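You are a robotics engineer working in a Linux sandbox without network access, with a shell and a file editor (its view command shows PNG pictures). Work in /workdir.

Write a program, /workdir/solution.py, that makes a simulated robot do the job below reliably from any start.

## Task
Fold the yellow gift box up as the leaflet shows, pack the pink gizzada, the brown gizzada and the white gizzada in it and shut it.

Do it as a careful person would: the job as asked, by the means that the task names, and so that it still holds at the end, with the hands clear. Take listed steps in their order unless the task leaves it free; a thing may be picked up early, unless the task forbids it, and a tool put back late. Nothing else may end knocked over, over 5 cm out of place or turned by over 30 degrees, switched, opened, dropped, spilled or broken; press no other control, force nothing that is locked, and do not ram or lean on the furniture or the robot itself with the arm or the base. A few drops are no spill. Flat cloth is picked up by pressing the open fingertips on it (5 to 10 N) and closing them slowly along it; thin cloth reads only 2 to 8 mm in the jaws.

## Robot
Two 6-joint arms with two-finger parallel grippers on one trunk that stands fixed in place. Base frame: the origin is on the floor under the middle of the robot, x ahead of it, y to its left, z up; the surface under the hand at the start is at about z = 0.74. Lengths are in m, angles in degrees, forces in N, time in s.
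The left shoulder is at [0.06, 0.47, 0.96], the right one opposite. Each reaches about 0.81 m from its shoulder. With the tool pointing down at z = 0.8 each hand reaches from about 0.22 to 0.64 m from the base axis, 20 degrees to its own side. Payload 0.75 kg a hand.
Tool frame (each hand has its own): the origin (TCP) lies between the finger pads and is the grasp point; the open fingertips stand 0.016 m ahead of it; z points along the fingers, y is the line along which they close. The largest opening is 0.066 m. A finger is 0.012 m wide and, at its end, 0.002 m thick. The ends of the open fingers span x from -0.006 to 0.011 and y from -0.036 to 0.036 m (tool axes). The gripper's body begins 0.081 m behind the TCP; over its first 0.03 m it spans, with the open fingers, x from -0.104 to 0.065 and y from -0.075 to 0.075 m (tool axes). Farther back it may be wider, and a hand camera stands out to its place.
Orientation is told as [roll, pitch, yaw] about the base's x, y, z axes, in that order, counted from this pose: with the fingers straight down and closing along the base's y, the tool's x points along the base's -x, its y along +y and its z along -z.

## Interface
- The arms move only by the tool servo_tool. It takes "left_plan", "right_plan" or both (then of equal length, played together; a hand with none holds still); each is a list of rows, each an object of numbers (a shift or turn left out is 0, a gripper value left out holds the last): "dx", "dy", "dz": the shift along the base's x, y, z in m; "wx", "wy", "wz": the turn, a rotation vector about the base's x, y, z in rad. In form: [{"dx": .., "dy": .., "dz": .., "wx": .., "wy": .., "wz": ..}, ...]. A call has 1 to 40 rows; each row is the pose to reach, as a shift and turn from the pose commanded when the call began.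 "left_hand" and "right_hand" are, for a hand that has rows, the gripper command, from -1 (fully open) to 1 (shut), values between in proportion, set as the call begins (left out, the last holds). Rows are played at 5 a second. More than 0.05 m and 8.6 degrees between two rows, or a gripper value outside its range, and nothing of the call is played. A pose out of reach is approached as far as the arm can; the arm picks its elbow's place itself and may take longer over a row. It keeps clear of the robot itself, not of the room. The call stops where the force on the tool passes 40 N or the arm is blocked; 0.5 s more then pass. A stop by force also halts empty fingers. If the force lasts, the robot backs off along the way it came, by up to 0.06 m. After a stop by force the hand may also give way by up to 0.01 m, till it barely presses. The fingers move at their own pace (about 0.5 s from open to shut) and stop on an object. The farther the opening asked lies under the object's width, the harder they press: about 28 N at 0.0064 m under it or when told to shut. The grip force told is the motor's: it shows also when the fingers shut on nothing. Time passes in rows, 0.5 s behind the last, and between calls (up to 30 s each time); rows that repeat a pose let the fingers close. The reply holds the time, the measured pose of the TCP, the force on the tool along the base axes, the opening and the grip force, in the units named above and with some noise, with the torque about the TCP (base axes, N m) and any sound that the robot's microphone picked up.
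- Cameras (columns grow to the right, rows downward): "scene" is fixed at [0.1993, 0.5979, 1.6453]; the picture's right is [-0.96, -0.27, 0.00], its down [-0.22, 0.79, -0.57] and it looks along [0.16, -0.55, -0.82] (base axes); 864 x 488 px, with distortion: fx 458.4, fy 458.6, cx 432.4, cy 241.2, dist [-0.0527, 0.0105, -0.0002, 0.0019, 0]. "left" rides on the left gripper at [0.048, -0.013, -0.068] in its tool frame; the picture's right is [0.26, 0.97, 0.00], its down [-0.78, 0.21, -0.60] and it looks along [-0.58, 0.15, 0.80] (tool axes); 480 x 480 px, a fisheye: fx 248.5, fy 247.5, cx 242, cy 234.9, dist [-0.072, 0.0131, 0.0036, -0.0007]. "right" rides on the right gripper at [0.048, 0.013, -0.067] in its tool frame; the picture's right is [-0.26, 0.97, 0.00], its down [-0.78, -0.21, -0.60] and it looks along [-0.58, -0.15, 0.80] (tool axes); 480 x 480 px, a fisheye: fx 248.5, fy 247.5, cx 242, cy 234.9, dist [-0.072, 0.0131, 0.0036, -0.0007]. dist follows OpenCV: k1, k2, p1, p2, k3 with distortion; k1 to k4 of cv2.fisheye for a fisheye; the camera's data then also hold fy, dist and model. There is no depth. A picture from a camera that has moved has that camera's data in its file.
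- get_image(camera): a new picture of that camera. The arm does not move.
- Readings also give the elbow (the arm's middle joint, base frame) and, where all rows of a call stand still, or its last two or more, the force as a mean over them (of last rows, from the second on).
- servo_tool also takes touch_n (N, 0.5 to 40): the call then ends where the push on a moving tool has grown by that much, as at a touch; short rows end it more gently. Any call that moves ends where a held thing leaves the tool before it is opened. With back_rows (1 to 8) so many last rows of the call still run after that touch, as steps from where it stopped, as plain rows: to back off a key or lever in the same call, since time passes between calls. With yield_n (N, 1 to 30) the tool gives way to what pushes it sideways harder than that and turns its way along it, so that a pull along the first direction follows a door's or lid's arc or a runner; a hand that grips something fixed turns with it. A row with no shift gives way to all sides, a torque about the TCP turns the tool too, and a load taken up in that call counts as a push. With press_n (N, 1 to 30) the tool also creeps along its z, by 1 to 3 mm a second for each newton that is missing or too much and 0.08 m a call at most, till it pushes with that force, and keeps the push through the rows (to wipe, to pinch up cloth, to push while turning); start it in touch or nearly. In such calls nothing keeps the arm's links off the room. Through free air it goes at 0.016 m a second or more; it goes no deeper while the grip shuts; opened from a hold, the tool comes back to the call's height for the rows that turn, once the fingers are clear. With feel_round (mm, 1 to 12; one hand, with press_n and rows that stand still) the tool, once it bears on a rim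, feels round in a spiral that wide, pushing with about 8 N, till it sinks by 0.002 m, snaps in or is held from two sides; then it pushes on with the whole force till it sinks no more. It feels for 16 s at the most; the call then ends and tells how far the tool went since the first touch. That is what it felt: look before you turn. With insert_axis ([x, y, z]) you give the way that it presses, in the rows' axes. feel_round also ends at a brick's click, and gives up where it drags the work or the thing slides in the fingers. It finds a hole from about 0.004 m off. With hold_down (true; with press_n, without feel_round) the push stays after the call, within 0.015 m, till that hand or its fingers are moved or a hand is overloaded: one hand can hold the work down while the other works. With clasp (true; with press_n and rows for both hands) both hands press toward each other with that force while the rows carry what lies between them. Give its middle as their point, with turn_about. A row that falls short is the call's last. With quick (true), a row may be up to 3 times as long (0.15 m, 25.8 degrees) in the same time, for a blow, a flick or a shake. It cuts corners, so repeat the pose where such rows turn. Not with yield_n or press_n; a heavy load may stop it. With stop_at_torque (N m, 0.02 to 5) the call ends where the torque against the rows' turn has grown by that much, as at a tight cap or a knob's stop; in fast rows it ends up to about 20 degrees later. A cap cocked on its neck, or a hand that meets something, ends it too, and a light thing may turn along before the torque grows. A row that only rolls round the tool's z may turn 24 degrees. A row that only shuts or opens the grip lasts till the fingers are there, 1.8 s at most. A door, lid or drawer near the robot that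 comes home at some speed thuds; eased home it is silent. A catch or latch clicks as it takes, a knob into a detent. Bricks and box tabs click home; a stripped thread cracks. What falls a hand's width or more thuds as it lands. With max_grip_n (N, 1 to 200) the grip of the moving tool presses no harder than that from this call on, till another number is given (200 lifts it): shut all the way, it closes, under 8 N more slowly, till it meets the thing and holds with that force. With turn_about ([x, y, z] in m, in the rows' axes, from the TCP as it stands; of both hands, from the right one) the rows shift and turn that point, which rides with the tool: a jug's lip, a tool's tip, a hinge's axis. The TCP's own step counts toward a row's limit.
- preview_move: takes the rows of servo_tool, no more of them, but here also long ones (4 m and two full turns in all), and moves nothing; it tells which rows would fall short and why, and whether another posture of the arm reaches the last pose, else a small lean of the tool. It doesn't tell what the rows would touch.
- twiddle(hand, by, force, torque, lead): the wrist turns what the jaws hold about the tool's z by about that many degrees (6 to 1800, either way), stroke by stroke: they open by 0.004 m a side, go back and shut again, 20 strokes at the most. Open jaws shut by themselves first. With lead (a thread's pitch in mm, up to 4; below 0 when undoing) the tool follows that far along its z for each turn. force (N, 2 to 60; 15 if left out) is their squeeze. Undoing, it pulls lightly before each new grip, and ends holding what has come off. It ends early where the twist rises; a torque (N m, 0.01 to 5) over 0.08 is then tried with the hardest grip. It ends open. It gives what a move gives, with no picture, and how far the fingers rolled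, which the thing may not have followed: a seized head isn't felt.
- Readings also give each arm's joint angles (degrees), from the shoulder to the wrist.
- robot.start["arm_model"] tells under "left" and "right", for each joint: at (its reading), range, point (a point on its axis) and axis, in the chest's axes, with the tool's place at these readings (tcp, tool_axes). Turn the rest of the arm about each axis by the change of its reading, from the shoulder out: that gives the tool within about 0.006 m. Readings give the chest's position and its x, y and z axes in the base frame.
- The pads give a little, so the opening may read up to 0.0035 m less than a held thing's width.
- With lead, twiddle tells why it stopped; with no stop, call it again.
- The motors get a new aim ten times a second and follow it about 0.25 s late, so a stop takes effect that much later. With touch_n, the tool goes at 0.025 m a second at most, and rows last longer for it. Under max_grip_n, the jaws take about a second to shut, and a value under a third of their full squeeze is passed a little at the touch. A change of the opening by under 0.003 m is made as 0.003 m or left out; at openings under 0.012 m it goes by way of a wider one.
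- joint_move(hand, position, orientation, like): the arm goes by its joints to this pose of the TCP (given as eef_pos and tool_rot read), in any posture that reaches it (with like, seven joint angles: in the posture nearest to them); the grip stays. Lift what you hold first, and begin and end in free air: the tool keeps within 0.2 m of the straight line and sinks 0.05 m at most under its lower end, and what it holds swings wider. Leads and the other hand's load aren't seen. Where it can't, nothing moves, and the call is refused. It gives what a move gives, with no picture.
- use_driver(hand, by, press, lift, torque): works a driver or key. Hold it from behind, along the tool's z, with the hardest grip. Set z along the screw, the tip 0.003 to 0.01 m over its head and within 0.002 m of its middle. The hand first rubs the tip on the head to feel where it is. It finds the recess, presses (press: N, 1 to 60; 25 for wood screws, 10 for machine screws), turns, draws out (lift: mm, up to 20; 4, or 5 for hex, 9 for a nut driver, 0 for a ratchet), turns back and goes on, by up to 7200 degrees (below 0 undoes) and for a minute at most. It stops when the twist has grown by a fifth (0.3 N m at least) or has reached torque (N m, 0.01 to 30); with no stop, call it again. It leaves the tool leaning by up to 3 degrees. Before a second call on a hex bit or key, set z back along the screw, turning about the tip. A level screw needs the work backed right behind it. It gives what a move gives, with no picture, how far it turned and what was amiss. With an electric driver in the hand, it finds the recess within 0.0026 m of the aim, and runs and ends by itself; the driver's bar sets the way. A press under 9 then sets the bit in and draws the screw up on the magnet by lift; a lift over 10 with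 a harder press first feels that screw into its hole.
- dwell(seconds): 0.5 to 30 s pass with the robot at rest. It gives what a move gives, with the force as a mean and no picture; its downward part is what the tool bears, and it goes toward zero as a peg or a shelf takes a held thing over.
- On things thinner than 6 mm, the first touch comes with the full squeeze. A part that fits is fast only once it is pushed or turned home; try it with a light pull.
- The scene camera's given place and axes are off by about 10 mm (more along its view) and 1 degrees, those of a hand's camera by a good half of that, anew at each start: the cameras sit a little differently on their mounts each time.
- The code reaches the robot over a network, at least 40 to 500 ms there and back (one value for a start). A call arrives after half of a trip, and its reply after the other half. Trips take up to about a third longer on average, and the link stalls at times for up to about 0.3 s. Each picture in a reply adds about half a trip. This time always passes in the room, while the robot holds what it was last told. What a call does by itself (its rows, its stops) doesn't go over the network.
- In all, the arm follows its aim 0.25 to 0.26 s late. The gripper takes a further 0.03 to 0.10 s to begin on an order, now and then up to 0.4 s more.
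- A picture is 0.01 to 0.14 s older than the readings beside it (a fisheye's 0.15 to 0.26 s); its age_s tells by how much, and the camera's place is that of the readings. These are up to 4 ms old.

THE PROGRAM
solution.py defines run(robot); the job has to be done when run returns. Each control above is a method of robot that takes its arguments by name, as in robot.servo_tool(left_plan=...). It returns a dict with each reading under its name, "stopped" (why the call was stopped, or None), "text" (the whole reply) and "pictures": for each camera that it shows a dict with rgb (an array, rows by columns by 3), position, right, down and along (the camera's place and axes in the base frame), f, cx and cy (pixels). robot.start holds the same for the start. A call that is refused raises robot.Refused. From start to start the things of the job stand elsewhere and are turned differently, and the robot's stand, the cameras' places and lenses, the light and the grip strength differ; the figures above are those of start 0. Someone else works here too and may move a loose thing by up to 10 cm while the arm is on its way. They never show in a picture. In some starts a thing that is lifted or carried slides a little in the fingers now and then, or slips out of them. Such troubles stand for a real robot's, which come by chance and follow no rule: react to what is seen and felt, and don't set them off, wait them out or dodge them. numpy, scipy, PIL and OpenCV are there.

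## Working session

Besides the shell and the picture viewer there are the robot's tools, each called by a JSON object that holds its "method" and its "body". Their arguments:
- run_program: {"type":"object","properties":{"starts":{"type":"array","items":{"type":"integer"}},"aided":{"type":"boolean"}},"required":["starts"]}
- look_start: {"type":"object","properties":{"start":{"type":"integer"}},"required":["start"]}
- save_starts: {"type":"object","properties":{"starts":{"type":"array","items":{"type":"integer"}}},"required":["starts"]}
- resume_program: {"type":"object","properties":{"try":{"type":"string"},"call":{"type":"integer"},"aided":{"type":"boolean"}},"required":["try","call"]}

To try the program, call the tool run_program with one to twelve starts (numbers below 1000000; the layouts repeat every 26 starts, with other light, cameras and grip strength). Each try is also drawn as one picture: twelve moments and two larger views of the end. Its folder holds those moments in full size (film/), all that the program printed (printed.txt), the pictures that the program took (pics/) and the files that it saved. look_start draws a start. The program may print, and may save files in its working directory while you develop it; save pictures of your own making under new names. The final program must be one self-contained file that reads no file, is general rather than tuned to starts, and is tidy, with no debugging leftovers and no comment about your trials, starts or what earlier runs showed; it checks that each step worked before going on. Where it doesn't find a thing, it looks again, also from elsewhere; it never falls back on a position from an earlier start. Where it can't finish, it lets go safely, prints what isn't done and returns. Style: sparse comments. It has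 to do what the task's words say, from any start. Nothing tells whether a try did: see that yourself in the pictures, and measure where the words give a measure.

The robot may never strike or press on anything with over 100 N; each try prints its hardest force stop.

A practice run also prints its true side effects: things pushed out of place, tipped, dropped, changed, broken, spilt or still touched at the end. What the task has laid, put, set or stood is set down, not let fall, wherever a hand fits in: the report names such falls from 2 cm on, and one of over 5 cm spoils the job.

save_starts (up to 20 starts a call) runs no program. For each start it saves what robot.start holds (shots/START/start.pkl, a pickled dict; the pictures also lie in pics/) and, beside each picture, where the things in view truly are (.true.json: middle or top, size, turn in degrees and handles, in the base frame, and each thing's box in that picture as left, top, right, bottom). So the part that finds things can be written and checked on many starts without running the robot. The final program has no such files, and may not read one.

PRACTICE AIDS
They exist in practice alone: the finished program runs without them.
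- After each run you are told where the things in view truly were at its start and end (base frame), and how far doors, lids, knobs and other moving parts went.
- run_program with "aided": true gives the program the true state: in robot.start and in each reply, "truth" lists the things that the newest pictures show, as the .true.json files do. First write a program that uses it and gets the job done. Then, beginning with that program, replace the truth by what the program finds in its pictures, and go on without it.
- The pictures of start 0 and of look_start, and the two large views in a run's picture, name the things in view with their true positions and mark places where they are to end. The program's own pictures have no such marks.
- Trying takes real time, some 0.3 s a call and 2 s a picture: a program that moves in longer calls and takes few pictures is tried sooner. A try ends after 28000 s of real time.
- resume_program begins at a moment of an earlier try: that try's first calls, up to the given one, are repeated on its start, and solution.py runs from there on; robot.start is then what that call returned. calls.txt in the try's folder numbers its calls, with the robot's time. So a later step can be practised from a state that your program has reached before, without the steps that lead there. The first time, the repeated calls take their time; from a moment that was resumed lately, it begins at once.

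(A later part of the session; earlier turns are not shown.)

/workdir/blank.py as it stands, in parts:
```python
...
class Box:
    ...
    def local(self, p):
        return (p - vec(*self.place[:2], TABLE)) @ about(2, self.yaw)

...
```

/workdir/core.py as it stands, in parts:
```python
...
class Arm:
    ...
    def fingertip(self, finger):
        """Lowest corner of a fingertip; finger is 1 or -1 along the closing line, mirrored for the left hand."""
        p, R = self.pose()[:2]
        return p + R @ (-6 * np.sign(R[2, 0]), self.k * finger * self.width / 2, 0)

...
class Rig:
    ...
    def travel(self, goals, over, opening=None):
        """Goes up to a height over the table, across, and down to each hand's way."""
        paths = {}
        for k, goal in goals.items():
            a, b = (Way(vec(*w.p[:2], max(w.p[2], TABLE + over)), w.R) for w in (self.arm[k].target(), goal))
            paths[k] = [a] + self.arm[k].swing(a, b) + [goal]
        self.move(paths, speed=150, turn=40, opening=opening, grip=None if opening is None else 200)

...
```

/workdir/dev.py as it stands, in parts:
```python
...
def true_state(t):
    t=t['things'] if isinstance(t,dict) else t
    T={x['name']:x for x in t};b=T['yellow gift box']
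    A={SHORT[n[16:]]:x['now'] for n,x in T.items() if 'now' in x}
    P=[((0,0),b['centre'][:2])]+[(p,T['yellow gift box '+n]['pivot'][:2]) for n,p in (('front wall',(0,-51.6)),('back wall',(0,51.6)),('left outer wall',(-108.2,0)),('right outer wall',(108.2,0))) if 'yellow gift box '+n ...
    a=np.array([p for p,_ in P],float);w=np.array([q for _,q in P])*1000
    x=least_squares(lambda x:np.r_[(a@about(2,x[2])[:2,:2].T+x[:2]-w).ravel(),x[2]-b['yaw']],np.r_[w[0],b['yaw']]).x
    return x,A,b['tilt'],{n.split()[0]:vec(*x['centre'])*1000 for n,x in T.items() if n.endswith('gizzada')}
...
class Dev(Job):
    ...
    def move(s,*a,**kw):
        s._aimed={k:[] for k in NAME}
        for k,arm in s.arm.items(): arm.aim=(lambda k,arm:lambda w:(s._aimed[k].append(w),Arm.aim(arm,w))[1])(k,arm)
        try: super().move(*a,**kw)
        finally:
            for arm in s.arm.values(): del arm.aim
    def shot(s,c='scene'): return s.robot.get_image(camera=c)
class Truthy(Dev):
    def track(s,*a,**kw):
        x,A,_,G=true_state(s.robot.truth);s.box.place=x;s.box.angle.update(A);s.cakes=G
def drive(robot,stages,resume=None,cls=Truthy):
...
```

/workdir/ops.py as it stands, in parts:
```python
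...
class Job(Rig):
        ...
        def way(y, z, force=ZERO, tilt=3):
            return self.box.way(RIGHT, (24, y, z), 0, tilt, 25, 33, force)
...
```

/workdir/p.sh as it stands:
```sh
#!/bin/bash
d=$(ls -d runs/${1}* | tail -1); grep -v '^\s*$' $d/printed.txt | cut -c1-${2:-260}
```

```bash
cd /workdir && cat > solution.py <<'E'
import sys; sys.path.insert(0,'/workdir')
from dev import *
def trial(j,hands,x,y,facing,lean,grip,hover,names,press=10,steps=(-1.5,-3,-4.5,-6,-8)):
    print('--',hands,x,y,'lean',lean,'grip',grip,'hover',hover)
    j.track();tilt=dict.fromkeys(hands,1.5)
    ways=lambda z,more,width=66,press=0:{k:j.box.way(k,(x,y,z),facing,tilt[k]+more,lean,-width/2,(0,0,-press)) for k in hands}
    j.travel(ways(14,3),40,opening=66);j.move(ways(4,3),speed=25);j.move(ways(4,3,press=7),rest=2)
    table={k:j.arm[k].fingertip(1)[2] for k in hands}
    j.move(ways(2,-.5,press=press),rest=2)
    for k in hands: tilt[k]+=-.5+(j.arm[k].fingertip(1)[2]-table[k]-hover)/1.15
    j.move(ways(2,0,press=press),rest=2)
    def pr(t):
        A=true_state(j.robot.truth)[1]
        print(t,' | '.join(f'A {j.box.local(j.arm[k].fingertip(1))[:2]} {j.arm[k].fingertip(1)[2]-table[k]:.1f} B {j.box.local(j.arm[k].fingertip(-1))[:2]} {j.arm[k].fingertip(-1)[2]-table[k]:.1f} w{j.arm[k].width:.1f} g{j.reply[NAME[k]+"_finger_force"]}' for k in hands),[A.get(n) for n in names])
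    j.shot(NAME[hands[0]]);pr('set')
    j.move(ways(2,0,60,press),opening=46,grip=grip,rest=6);pr('grip');j.shot(NAME[hands[0]])
    for t in steps:
        j.move(ways(2,t,60,press),turn=10);pr(t)
        if min(j.arm[k].width for k in hands)<49: break
    j.move(ways(2,-2,60,press));j.move(ways(30,0),opening=66,speed=60);j.shot(NAME[hands[0]])
def a(j):
    j.verbose=False
    for g,h in ((8,.45),(8,-1),(5,.2),(12,.2)): trial(j,[RIGHT,LEFT],78,-39,0,22,g,h,['F'])
    j.move({LEFT:j.box.way(LEFT,(200,0,120),0,0,15)})
    for g,h,l in ((6,.45,-25),(4,.2,-25),(9,.2,-25)): trial(j,[RIGHT],76,165,90,l,g,h,['rw'],steps=(-1.5,-3,-4.5,-6))
def run(robot): drive(robot,[a],resume=('029_start22',7))
E
```

```text
(no output)
```

{"method": "resume_program", "body": {"try": "runs/029_start22", "call": 7, "aided": true}}

```text
start 22: the program ran to its end; ended at 120 s after 110 calls; force stops 0; side effects: none; picture: runs/030_start22/film.png
truly, at the start (base frame, m): yellow gift box middle [0.337, -0.035, 0.741], turned -88.0 degrees; pink gizzada middle [0.285, 0.345, 0.749], turned -114.0 degrees; yellow gift box inside top [0.341, -0.035, 0.743], turned -88.0 degrees; brown gizzada middle [0.434, 0.212, 0.749], turned -131.0 degrees; white gizzada middle [0.42, -0.29, 0.749], turned 139.0 degrees; yellow gift box right outer wall middle [0.341, -0.167, 0.741], turned to -0.0 degrees (shut 90.0, open 0.0); yellow gift box right front ear middle [0.267, -0.165, 0.741], turned to -0.0 degrees (shut 90.0, open 0.0); yellow gift box right wall top middle [0.342, -0.195, 0.741], turned to 0.0 degrees (shut 90.0, open 0.0); yellow gift box left inner wall middle [0.33, 0.151, 0.741], turned to 0.0 degrees (shut 90.0, open 0.0); yellow gift box right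 inner wall middle [0.343, -0.221, 0.741], turned to 0.0 degrees (shut 90.0, open 0.0); yellow gift box left wall top middle [0.331, 0.125, 0.741], turned to 0.0 degrees (shut 90.0, open 0.0); yellow gift box right back ear middle [0.415, -0.159, 0.741], turned to 0.0 degrees (shut 90.0, open 0.0); yellow gift box front wall middle [0.261, -0.038, 0.741], turned to 0.0 degrees (shut 90.0, open 0.0); yellow gift box left back ear middle [0.406, 0.095, 0.741], turned to 0.0 degrees (shut 90.0, open 0.0); yellow gift box left outer wall middle [0.332, 0.098, 0.741], turned to -0.0 degrees (shut 90.0, open 0.0); yellow gift box back wall middle [0.412, -0.032, 0.741], turned to -0.0 degrees (shut 90.0, open 0.0)
truly, at the end (base frame, m): yellow gift box middle [0.346, -0.032, 0.742], turned -89.0 degrees; pink gizzada middle [0.285, 0.345, 0.749], turned -114.0 degrees; yellow gift box inside top [0.35, -0.032, 0.743], turned -89.0 degrees; brown gizzada middle [0.434, 0.212, 0.749], turned -131.0 degrees; white gizzada middle [0.42, -0.29, 0.749], turned 139.0 degrees; yellow gift box right lid wing middle [0.499, -0.142, 0.742], turned to 0.8 degrees (shut 90.0, open 0.0); yellow gift box right back ear middle [0.423, -0.157, 0.742], turned to 0.1 degrees (shut 90.0, open 0.0); yellow gift box lid middle [0.495, -0.028, 0.741], turned to 0.0 degrees (shut 90.0, open 0.0); yellow gift box tuck flap middle [0.565, -0.026, 0.742], turned to 0.1 degrees (shut 90.0, open 0.0); yellow gift box left inner wall middle [0.341, 0.155, 0.742], turned to -0.0 degrees (shut 90.0, open 0.0); yellow gift box left wall top middle [0.341, 0.128, 0.742], turned to -0.0 degrees (shut 90.0, open 0.0); yellow gift box back wall middle [0.421, -0.03, 0.742], turned to -0.0 degrees (shut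 90.0, open 0.0); yellow gift box left outer wall middle [0.342, 0.101, 0.742], turned to 0.3 degrees (shut 90.0, open 0.0); yellow gift box left back ear middle [0.416, 0.097, 0.742], turned to 0.1 degrees (shut 90.0, open 0.0); yellow gift box right outer wall middle [0.349, -0.164, 0.742], turned to 0.2 degrees (shut 90.0, open 0.0); yellow gift box left front ear middle [0.268, 0.093, 0.742], turned to 0.0 degrees (shut 90.0, open 0.0)
truly, parts that move: yellow gift box right outer wall turns from 90 (shut) to 0 (open) degrees: -0 at the start, -0 to 0.3 on the way, 0.2 at the end; yellow gift box right front ear turns from 90 (shut) to 0 (open) degrees: -0 at the start, -0 to -0 on the way, 0 at the end; yellow gift box right wall top turns from 90 (shut) to 0 (open) degrees: 0 at the start, 0 to 0 on the way, -0 at the end; yellow gift box left inner wall turns from 90 (shut) to 0 (open) degrees: 0 at the start, 0 to 0 on the way, -0 at the end; yellow gift box right inner wall turns from 90 (shut) to 0 (open) degrees: 0 at the start, 0 to 0 on the way, -0 at the end; yellow gift box left wall top turns from 90 (shut) to 0 (open) degrees: 0 at the start, 0 to 0 on the way, -0 at the end; yellow gift box right back ear turns from 90 (shut) to 0 (open) degrees: 0 at the start, 0 to 0.1 on the way, 0.1 at the end; yellow gift box front wall turns from 90 (shut) to 0 (open) degrees: 0 at the start, 0 to 11 on the way, 1.3 at the end
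```

```bash
cd /workdir && ./p.sh 030
```

```text
-- [1, -1] 78 -39 lean 22 grip 8 hover 0.45
set A [  79.3 -107.6] 0.9 B [ 79.1 -42.2] 2.6 w65.4 g0.0 | A [ -81.3 -105.3] 0.6 B [-82.  -39.9] 2.1 w65.4 g0.0 [0.0]
grip A [ 79.4 -98.4] 0.9 B [ 79.1 -42.3] 2.6 w56.2 g8.4 | A [-81.6 -99.8] 0.3 B [-82.  -39.8] 1.9 w60.0 g7.6 [0.2]
-1.5 A [ 79.6 -98.5] 2.3 B [ 79.3 -42.3] 2.7 w56.2 g8.9 | A [-81.6 -99.9] 2.0 B [-81.9 -39.9] 2.0 w60.0 g7.3 [1.8]
-3 A [ 79.4 -98.3] 3.7 B [ 79.2 -42.1] 2.6 w56.2 g8.2 | A [-81.6 -99.4] 3.6 B [-81.9 -39.8] 2.0 w59.7 g6.8 [3.6]
-4.5 A [ 79.4 -98.2] 5.3 B [ 79.2 -42. ] 2.7 w56.2 g7.8 | A [-81.6 -99.6] 5.1 B [-81.8 -39.9] 2.1 w59.7 g6.3 [5.3]
-6 A [ 79.7 -97.8] 6.9 B [ 79.4 -42. ] 3.0 w55.9 g7.8 | A [-81.5 -99.2] 6.6 B [-81.8 -39.7] 2.2 w59.7 g6.3 [6.8]
-8 A [ 79.6 -97.6] 8.7 B [ 79.4 -42. ] 2.9 w55.9 g7.2 | A [-81.7 -98.7] 9.2 B [-82.  -39.5] 2.3 w59.7 g6.4 [9.0]
-- [1, -1] 78 -39 lean 22 grip 8 hover -1
set A [  78.5 -106.3] -0.1 B [ 78.8 -40.7] 3.3 w65.7 g0.1 | A [ -80.  -105.5] -0.0 B [-80.7 -39.8] 3.0 w65.7 g0.1 [1.4]
grip A [  78.6 -103.7] -0.3 B [ 78.3 -45.6] 2.3 w58.1 g4.6 | A [ -80.4 -103.3] -0.1 B [-80.3 -46.3] 2.1 w57.0 g7.1 [1.4]
-1.5 A [  78.7 -100. ] 0.9 B [ 78.4 -45.7] 2.5 w54.3 g6.6 | A [ -80.1 -102.7] 0.8 B [-80.  -46.5] 2.0 w56.2 g5.0 [2.4]
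-3 A [ 78.5 -99.9] 2.7 B [ 78.3 -45.6] 2.6 w54.3 g6.8 | A [ -80.1 -102.2] 2.4 B [-80.  -46.3] 1.9 w55.9 g9.2 [4.5]
-4.5 A [ 78.6 -99.8] 3.8 B [ 78.5 -45.5] 2.6 w54.3 g6.4 | A [ -80.2 -102.4] 3.7 B [-80.1 -46.5] 1.9 w55.9 g9.0 [5.9]
-6 A [ 78.5 -99.8] 5.4 B [ 78.4 -45.6] 2.5 w54.3 g5.4 | A [ -80.4 -102.2] 5.5 B [-80.1 -46.4] 2.0 w55.9 g8.3 [7.7]
-8 A [ 78.6 -99.4] 7.3 B [ 78.5 -45.3] 2.6 w54.3 g5.5 | A [ -80.5 -101.9] 7.3 B [-80.3 -46.2] 2.1 w55.9 g8.4 [9.8]
-- [1, -1] 78 -39 lean 22 grip 5 hover 0.2
set A [  79.6 -105.6] -0.0 B [ 79.7 -39.6] 2.5 w66.1 g0.1 | A [ -79.2 -105.3] -0.2 B [-79.5 -39.6] 2.0 w65.7 g0.2 [1.2]
grip A [ 79.8 -98.2] 0.5 B [ 79.5 -40.1] 2.5 w58.1 g7.2 | A [ -79.1 -100. ] 0.1 B [-79.4 -39.6] 2.0 w60.4 g6.8 [1.4]
-1.5 A [ 79.9 -98.3] 2.0 B [ 79.6 -40.2] 2.7 w58.1 g6.6 | A [ -79.3 -100.3] 1.6 B [-79.6 -39.9] 2.0 w60.4 g6.7 [2.9]
-3 A [ 79.9 -98. ] 3.6 B [ 79.7 -39.9] 2.7 w58.1 g6.5 | A [ -79.2 -100.1] 3.4 B [-79.5 -39.7] 2.2 w60.4 g7.0 [5.0]
-4.5 A [ 79.8 -98. ] 5.0 B [ 80.  -39.9] 2.6 w58.1 g6.5 | A [ -79.5 -100.1] 5.0 B [-79.7 -39.7] 2.1 w60.4 g6.1 [6.9]
-6 A [ 80.  -97.5] 6.4 B [ 80.1 -39.9] 2.6 w57.8 g6.2 | A [-79.4 -99.8] 6.4 B [-79.6 -39.9] 2.1 w60.0 g6.6 [8.7]
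-8 A [ 79.7 -97.3] 8.6 B [ 79.8 -39.8] 2.6 w57.8 g6.2 | A [-79.7 -99.3] 8.5 B [-79.8 -39.7] 2.1 w60.0 g5.3 [11.0]
-- [1, -1] 78 -39 lean 22 grip 12 hover 0.2
set A [  79.1 -106.6] -0.2 B [ 79. -41.] 2.3 w65.7 g0.1 | A [ -81.6 -105.9] 0.3 B [-82.  -40.2] 2.4 w65.7 g0.1 [0.9]
grip A [ 79.8 -99.3] 0.5 B [ 79.6 -42. ] 2.4 w57.4 g9.2 | A [ -81.7 -100.7] 0.1 B [-81.9 -41.4] 2.1 w59.3 g10.1 [1.2]
-1.5 A [ 79.6 -99.2] 1.8 B [ 79.5 -42.2] 2.6 w57.0 g9.5 | A [ -81.6 -100.9] 2.0 B [-81.6 -41.6] 2.3 w59.3 g9.6 [2.9]
-3 A [ 79.8 -99. ] 3.4 B [ 79.6 -42. ] 2.6 w57.0 g9.7 | A [ -81.7 -100.5] 3.4 B [-81.7 -41.3] 2.2 w59.3 g9.2 [4.7]
-4.5 A [ 80.  -98.9] 5.0 B [ 79.8 -42. ] 2.5 w57.0 g9.6 | A [ -81.7 -100.2] 5.3 B [-81.7 -41. ] 2.3 w59.3 g9.3 [6.5]
-6 A [ 79.7 -98.8] 6.3 B [ 79.7 -42. ] 2.5 w57.0 g10.3 | A [ -81.8 -100.1] 6.5 B [-81.7 -41. ] 2.3 w59.3 g9.7 [7.8]
-8 A [ 79.5 -98.2] 8.3 B [ 79.6 -41.9] 2.4 w56.6 g10.0 | A [-81.8 -99.7] 8.8 B [-81.6 -41.2] 2.4 w58.9 g9.8 [10.1]
-- [1] 76 165 lean -25 grip 6 hover 0.45
set A [140.7 165. ] 0.1 B [ 75.  165.3] 2.1 w65.7 g0.1 [0.0]
grip A [137.4 164.3] 0.6 B [ 76.3 164.7] 2.0 w61.2 g5.4 [0.6]
-1.5 A [137.4 164.5] 2.0 B [ 76.6 164.7] 2.0 w60.8 g5.2 [2.6]
-3 A [137.1 164.3] 3.9 B [ 76.3 164.7] 2.1 w60.8 g4.5 [5.3]
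-4.5 A [137.1 164.5] 5.4 B [ 76.4 164.8] 2.0 w60.8 g4.9 [7.9]
-6 A [136.8 164.4] 7.3 B [ 76.6 164.8] 2.2 w60.4 g4.0 [10.4]
-- [1] 76 165 lean -25 grip 4 hover 0.2
set A [143.7 164.8] 0.3 B [ 78. 165.] 1.8 w65.7 g0.1 [0.9]
grip A [137.1 164.3] 0.0 B [ 78.7 164.8] 1.6 w58.5 g4.8 [1.1]
-1.5 A [137.2 164.5] 1.7 B [ 78.7 164.9] 1.8 w58.5 g4.4 [3.2]
-3 A [137.1 164.4] 3.3 B [ 78.6 164.9] 1.9 w58.5 g4.2 [5.6]
-4.5 A [136.8 164.4] 5.1 B [ 78.8 164.9] 1.9 w58.1 g3.7 [8.2]
-6 A [136.6 164.5] 6.7 B [ 78.7 165. ] 1.9 w58.1 g3.2 [10.8]
-- [1] 76 165 lean -25 grip 9 hover 0.2
set A [143.3 164.2] -0.1 B [ 77.3 164.7] 1.9 w66.1 g0.1 [0.8]
grip A [138.1 163.8] 0.3 B [ 78.8 164.1] 1.8 w59.3 g7.1 [0.9]
-1.5 A [137.8 164.3] 2.1 B [ 78.5 164.5] 1.9 w59.3 g6.7 [3.5]
-3 A [137.9 164.2] 3.5 B [ 78.6 164.5] 1.9 w59.3 g6.5 [5.7]
-4.5 A [137.6 164.2] 4.8 B [ 78.4 164.5] 1.9 w59.3 g6.0 [7.7]
-6 A [137.3 164.1] 6.7 B [ 78.6 164.5] 1.8 w58.9 g5.4 [10.7]
== done a call 117 t 119.5
```

```bash
cd /workdir && ls && cat core.py
```

```text
__pycache__
blank.py
cam.py
core.py
dev.py
fit22.pkl
geo.py
kin.py
lib.py
m.png
mont.py
old
ops.py
p.sh
pics
rig.py
runs
shots
solution.py
start0
tab.py
vis.py
from collections import namedtuple

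import cv2
import numpy as np
from scipy.optimize import least_squares
from scipy.spatial.transform import Rotation

LEFT, RIGHT = -1, 1
NAME = {LEFT: 'left', RIGHT: 'right'}
TABLE = 740.
ZERO = np.zeros(3)


class Trouble(Exception):
    pass


# ---------------------------------------------------------------- geometry (mm, degrees, N)

def vec(*v):
    return np.array(v, float)


def norm(v):
    return np.linalg.norm(v, axis=-1)


def sin(a):
    return np.sin(np.radians(a))


def cos(a):
    return np.cos(np.radians(a))


def wrap(a):
    return (a + 180) % 360 - 180


def about(axis, a):
    c, s, i, j = cos(a), sin(a), (axis + 1) % 3, (axis + 2) % 3
    R = np.eye(3)
    R[i, i], R[i, j], R[j, i], R[j, j] = c, -s, s, c
    return R


def exp_rot(v):
    return Rotation.from_rotvec(np.radians(v)).as_matrix()


def log_rot(R):
    return np.degrees(Rotation.from_matrix(R).as_rotvec())


# ---------------------------------------------------------------- arms

DOWN = np.diag([-1., 1, -1])
FLANGE = np.array([[0, 0, 1.], [0, 1, 0], [-1, 0, 0]])
TIP = vec(2.5, 0, 16)
UPPER, FORE, HAND = vec(60, 0, 300), 300., 199.7
LIMITS = np.array([[-175, -100, 4, -175, 6, -175], [175, 69, 175, 175, 124, 175]])
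STIFFNESS = np.radians([80, 230, 200, 40, 70, 20]) * 1000
SAG = vec(0, .155, .15, .4, .4, 0)
FRICTION, FRICTION_BY_LOAD = vec(.27, .17, .44, .18, .17, .25), vec(0, .068, 0, 0, 0, 0)

# a pose of the fingertips, with the force and moment that they are to exert there
Way = namedtuple('Way', 'p R force moment', defaults=(ZERO, ZERO))


def shoulder(k):
    return vec(60, -470 * k, 960)


def chain(k, q):
    p, R, axes, joints = shoulder(k), np.eye(3), [], []
    links = (ZERO, UPPER, (FORE, 0, 0), ZERO, ZERO, (HAND, 0, 0))
    for axis, sign, angle, link in zip((2, 1, 1, 0, 1, 0), (k, 1, 1, k, 1, k), q - vec(0, 0, 90, 0, 0, 0), links):
        axes.append(R[:, axis] * sign)
        joints.append(p)
        R = R @ about(axis, sign * angle)
        p = p + R @ link
    R = R @ FLANGE
    return p + R @ TIP, R, np.array(axes), np.array(joints)


def inverse(k, p, R):
    w = p - R @ TIP - HAND * R[:, 2] - shoulder(k)
    r, d, upper = norm(w[:2]), norm(w), norm(UPPER)
    bend = np.arccos(np.clip((upper ** 2 + d * d - FORE ** 2) / (2 * upper * d), -1, 1))
    u = np.pi / 2 - np.arctan2(w[2], r) - bend
    swing, dip = np.degrees([np.arctan2(w[1], w[0]), np.arctan2(upper * np.cos(u) - w[2], r - upper * np.sin(u))])
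    lift = np.degrees(u - np.arctan2(UPPER[0], UPPER[2]))
    M = (about(2, swing) @ about(1, dip)).T @ R @ FLANGE.T
    a, b, c = np.degrees([np.arctan2(M[1, 0], -M[2, 0]), np.arccos(np.clip(M[0, 0], -1, 1)), np.arctan2(M[0, 1], M[0, 2])])
    return vec(k * swing, lift, dip - lift + 90, k * a, b, k * c)


def gravity_load(R, axes, joints):
    fore = (joints[3] - joints[2]) / FORE
    mass = vec(0, .8, .32, .41, .12, .75)
    centre = np.array([joints[0], joints[1] + .65 * (joints[2] - joints[1]), joints[2] + 100 * fore,
                       joints[2] + 250 * fore, joints[3] + 40 * R[:, 2], joints[3] + R @ (-12, 0, 110)])
    lever = np.array([mass[j:] @ (centre[j:] - joints[j]) for j in range(6)])
    return (np.cross(lever, (0, 0, -9.81e-3)) * axes).sum(1)


def read_pose(reply, k):
    R = Rotation.from_euler('xyz', reply[NAME[k] + '_tool_rot'], degrees=True).as_matrix() @ DOWN
    return 1000 * vec(*reply[NAME[k] + '_eef_pos']) + R @ TIP, R


def true_pose(k, q, errors):
    """Pose of the fingertips at joint readings q; errors: 6 joint zeros, 3 of the base, 6 of the camera's mount."""
    p, R = chain(k, q + errors[:6])[:2]
    return p + errors[6:9], R


class Arm:
    def __init__(self, k, reply):
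        self.k, self.errors = k, np.zeros(15)
        self.read(reply)
        self.forget()

    def read(self, reply):
        self.q = inverse(self.k, *read_pose(reply, self.k))
        self.width = 1000 * reply[NAME[self.k] + '_width']

    def forget(self):
        self.goal, self.heading, self.load = self.q, np.zeros(6), (ZERO, ZERO)
        self.command = chain(self.k, self.q)[:2]

    def pose(self):
        return Way(*true_pose(self.k, self.q, self.errors))

    def fingertip(self, finger):
        """Lowest corner of a fingertip; finger is 1 or -1 along the closing line, mirrored for the left hand."""
        p, R = self.pose()[:2]
        return p + R @ (-6 * np.sign(R[2, 0]), self.k * finger * self.width / 2, 0)

    def target(self):
        return Way(*true_pose(self.k, self.goal, self.errors), *self.load)

    def solve(self, way):
        return inverse(self.k, way.p - self.errors[6:9], way.R) - self.errors[:6]

    def reaches(self, way, margin=0):
        q = self.solve(way)
        return (q > LIMITS[0] + margin).all() and (q < LIMITS[1] - margin).all()

    def aim(self, way):
        """The pose to command so that the soft joints come to rest at way and exert its force."""
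        q = self.solve(way)
        self.heading = np.clip(self.heading + (q - self.goal) / .1, -1, 1)
        self.goal, self.load = q, way[2:]
        p, R, axes, joints = chain(self.k, q)
        weight = gravity_load(R, axes, joints)
        torque = np.cross(axes, p - joints) @ way.force + axes @ way.moment
        slack = self.heading * (FRICTION + FRICTION_BY_LOAD * abs(weight))
        return chain(self.k, q + slack - SAG * weight + torque / STIFFNESS)[:2]

    def swing(self, a, b):
        """Ways along the line from a to b, turned as by even motion of the joints, which keeps the wrist in range."""
        qa, qb = self.solve(a), self.solve(b)
        steps = np.linspace(0, 1, 3 + int(abs(qb - qa).max() / 12))[1:]
        return [Way(a.p + (b.p - a.p) * t, true_pose(self.k, qa + (qb - qa) * t, self.errors)[1]) for t in steps]


def between(a, b, t):
    mix = lambda u, v: u + (v - u) * t
    return Way(mix(a.p, b.p), exp_rot(log_rot(b.R @ a.R.T) * t) @ a.R, mix(a.force, b.force), mix(a.moment, b.moment))


class Rig:
    def __init__(self, robot):
        self.robot, self.reply = robot, robot.start
        self.arm = {k: Arm(k, robot.start) for k in NAME}
        self.clicks = 0

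    def take(self, reply):
        self.reply = reply
        self.clicks += 'click' in reply['text']
        for arm in self.arm.values():
            arm.read(reply)

    def synchronise(self):
        """Rows count from the commanded pose, which is known only after an absolute move."""
        for k, arm in self.arm.items():
            arm.forget()
            now = arm.pose()
            p, R = arm.aim(Way(now.p + (0, 0, 5), now.R))
            rpy = Rotation.from_matrix(R @ DOWN).as_euler('xyz', degrees=True)
            self.take(self.robot.joint_move(hand=NAME[k], position=list((p - R @ TIP) / 1000), orientation=list(rpy)))
            arm.command = p, R

    def move(self, paths, speed=120, turn=35, rest=0, opening=None, grip=None):
        """Plays each hand's way or list of ways; opening (mm) goes to all the hands that move, or by hand."""
        legs, ends = {}, {}
        for k, path in paths.items():
            legs[k] = [self.arm[k].target()] + (path if isinstance(path, list) else [path])
            ends[k] = np.cumsum([0] + [max(norm(b.p - a.p) / speed, norm(log_rot(b.R @ a.R.T)) / turn,
                                           norm(b.force - a.force) / 25, 1e-3) for a, b in zip(legs[k], legs[k][1:])])
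        n = int(np.ceil(5 * max(t[-1] for t in ends.values())))
        ways = {}
        for k, leg in legs.items():
            at = np.interp(np.linspace(0, ends[k][-1], n + 1)[1:-1], ends[k], range(len(leg)))
            ways[k] = [between(leg[int(t)], leg[int(t) + 1], t % 1) for t in at] + leg[-1:]
        for k in ways:
            if not all(self.arm[k].reaches(w) for w in ways[k]):
                raise Trouble(f'the {NAME[k]} hand cannot reach there')
        rows = {k: [self.arm[k].aim(w) for w in ways[k] + ways[k][-1:] * rest] for k in ways}
        options = {} if grip is None else {'max_grip_n': grip}
        if opening is not None:
            for k, width in (opening if isinstance(opening, dict) else dict.fromkeys(rows, opening)).items():
                options[NAME[k] + '_hand'] = float(np.clip(1 - width / 33, -1, 1))
        for i in range(0, max(map(len, rows.values())), 40):
            self.play({k: x[i:i + 40] for k, x in rows.items()}, dict(options))

    def play(self, rows, options):
        for k, poses in rows.items():
            p0, R0 = self.arm[k].command
            steps = [np.r_[(p - R @ TIP - p0 + R0 @ TIP) / 1000, np.radians(log_rot(R @ R0.T))] for p, R in poses]
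            options[NAME[k] + '_plan'] = [dict(zip(('dx', 'dy', 'dz', 'wx', 'wy', 'wz'), s.tolist())) for s in steps]
            self.arm[k].command = poses[-1]
        self.take(self.robot.servo_tool(**options))
        if self.reply['stopped'] or 'out of reach' in self.reply['text']:
            for k in rows:
                self.arm[k].forget()
            raise Trouble(f'a move was cut short ({self.reply["stopped"] or "out of reach"})')

    def travel(self, goals, over, opening=None):
        """Goes up to a height over the table, across, and down to each hand's way."""
        paths = {}
        for k, goal in goals.items():
            a, b = (Way(vec(*w.p[:2], max(w.p[2], TABLE + over)), w.R) for w in (self.arm[k].target(), goal))
            paths[k] = [a] + self.arm[k].swing(a, b) + [goal]
        self.move(paths, speed=150, turn=40, opening=opening, grip=None if opening is None else 200)

    def jaws(self, hands, opening, grip=None, rest=3):
        self.move({k: self.arm[k].target() for k in hands}, opening=opening, grip=grip, rest=rest)

    def wait(self, seconds):
        self.take(self.robot.dwell(seconds=seconds))
```

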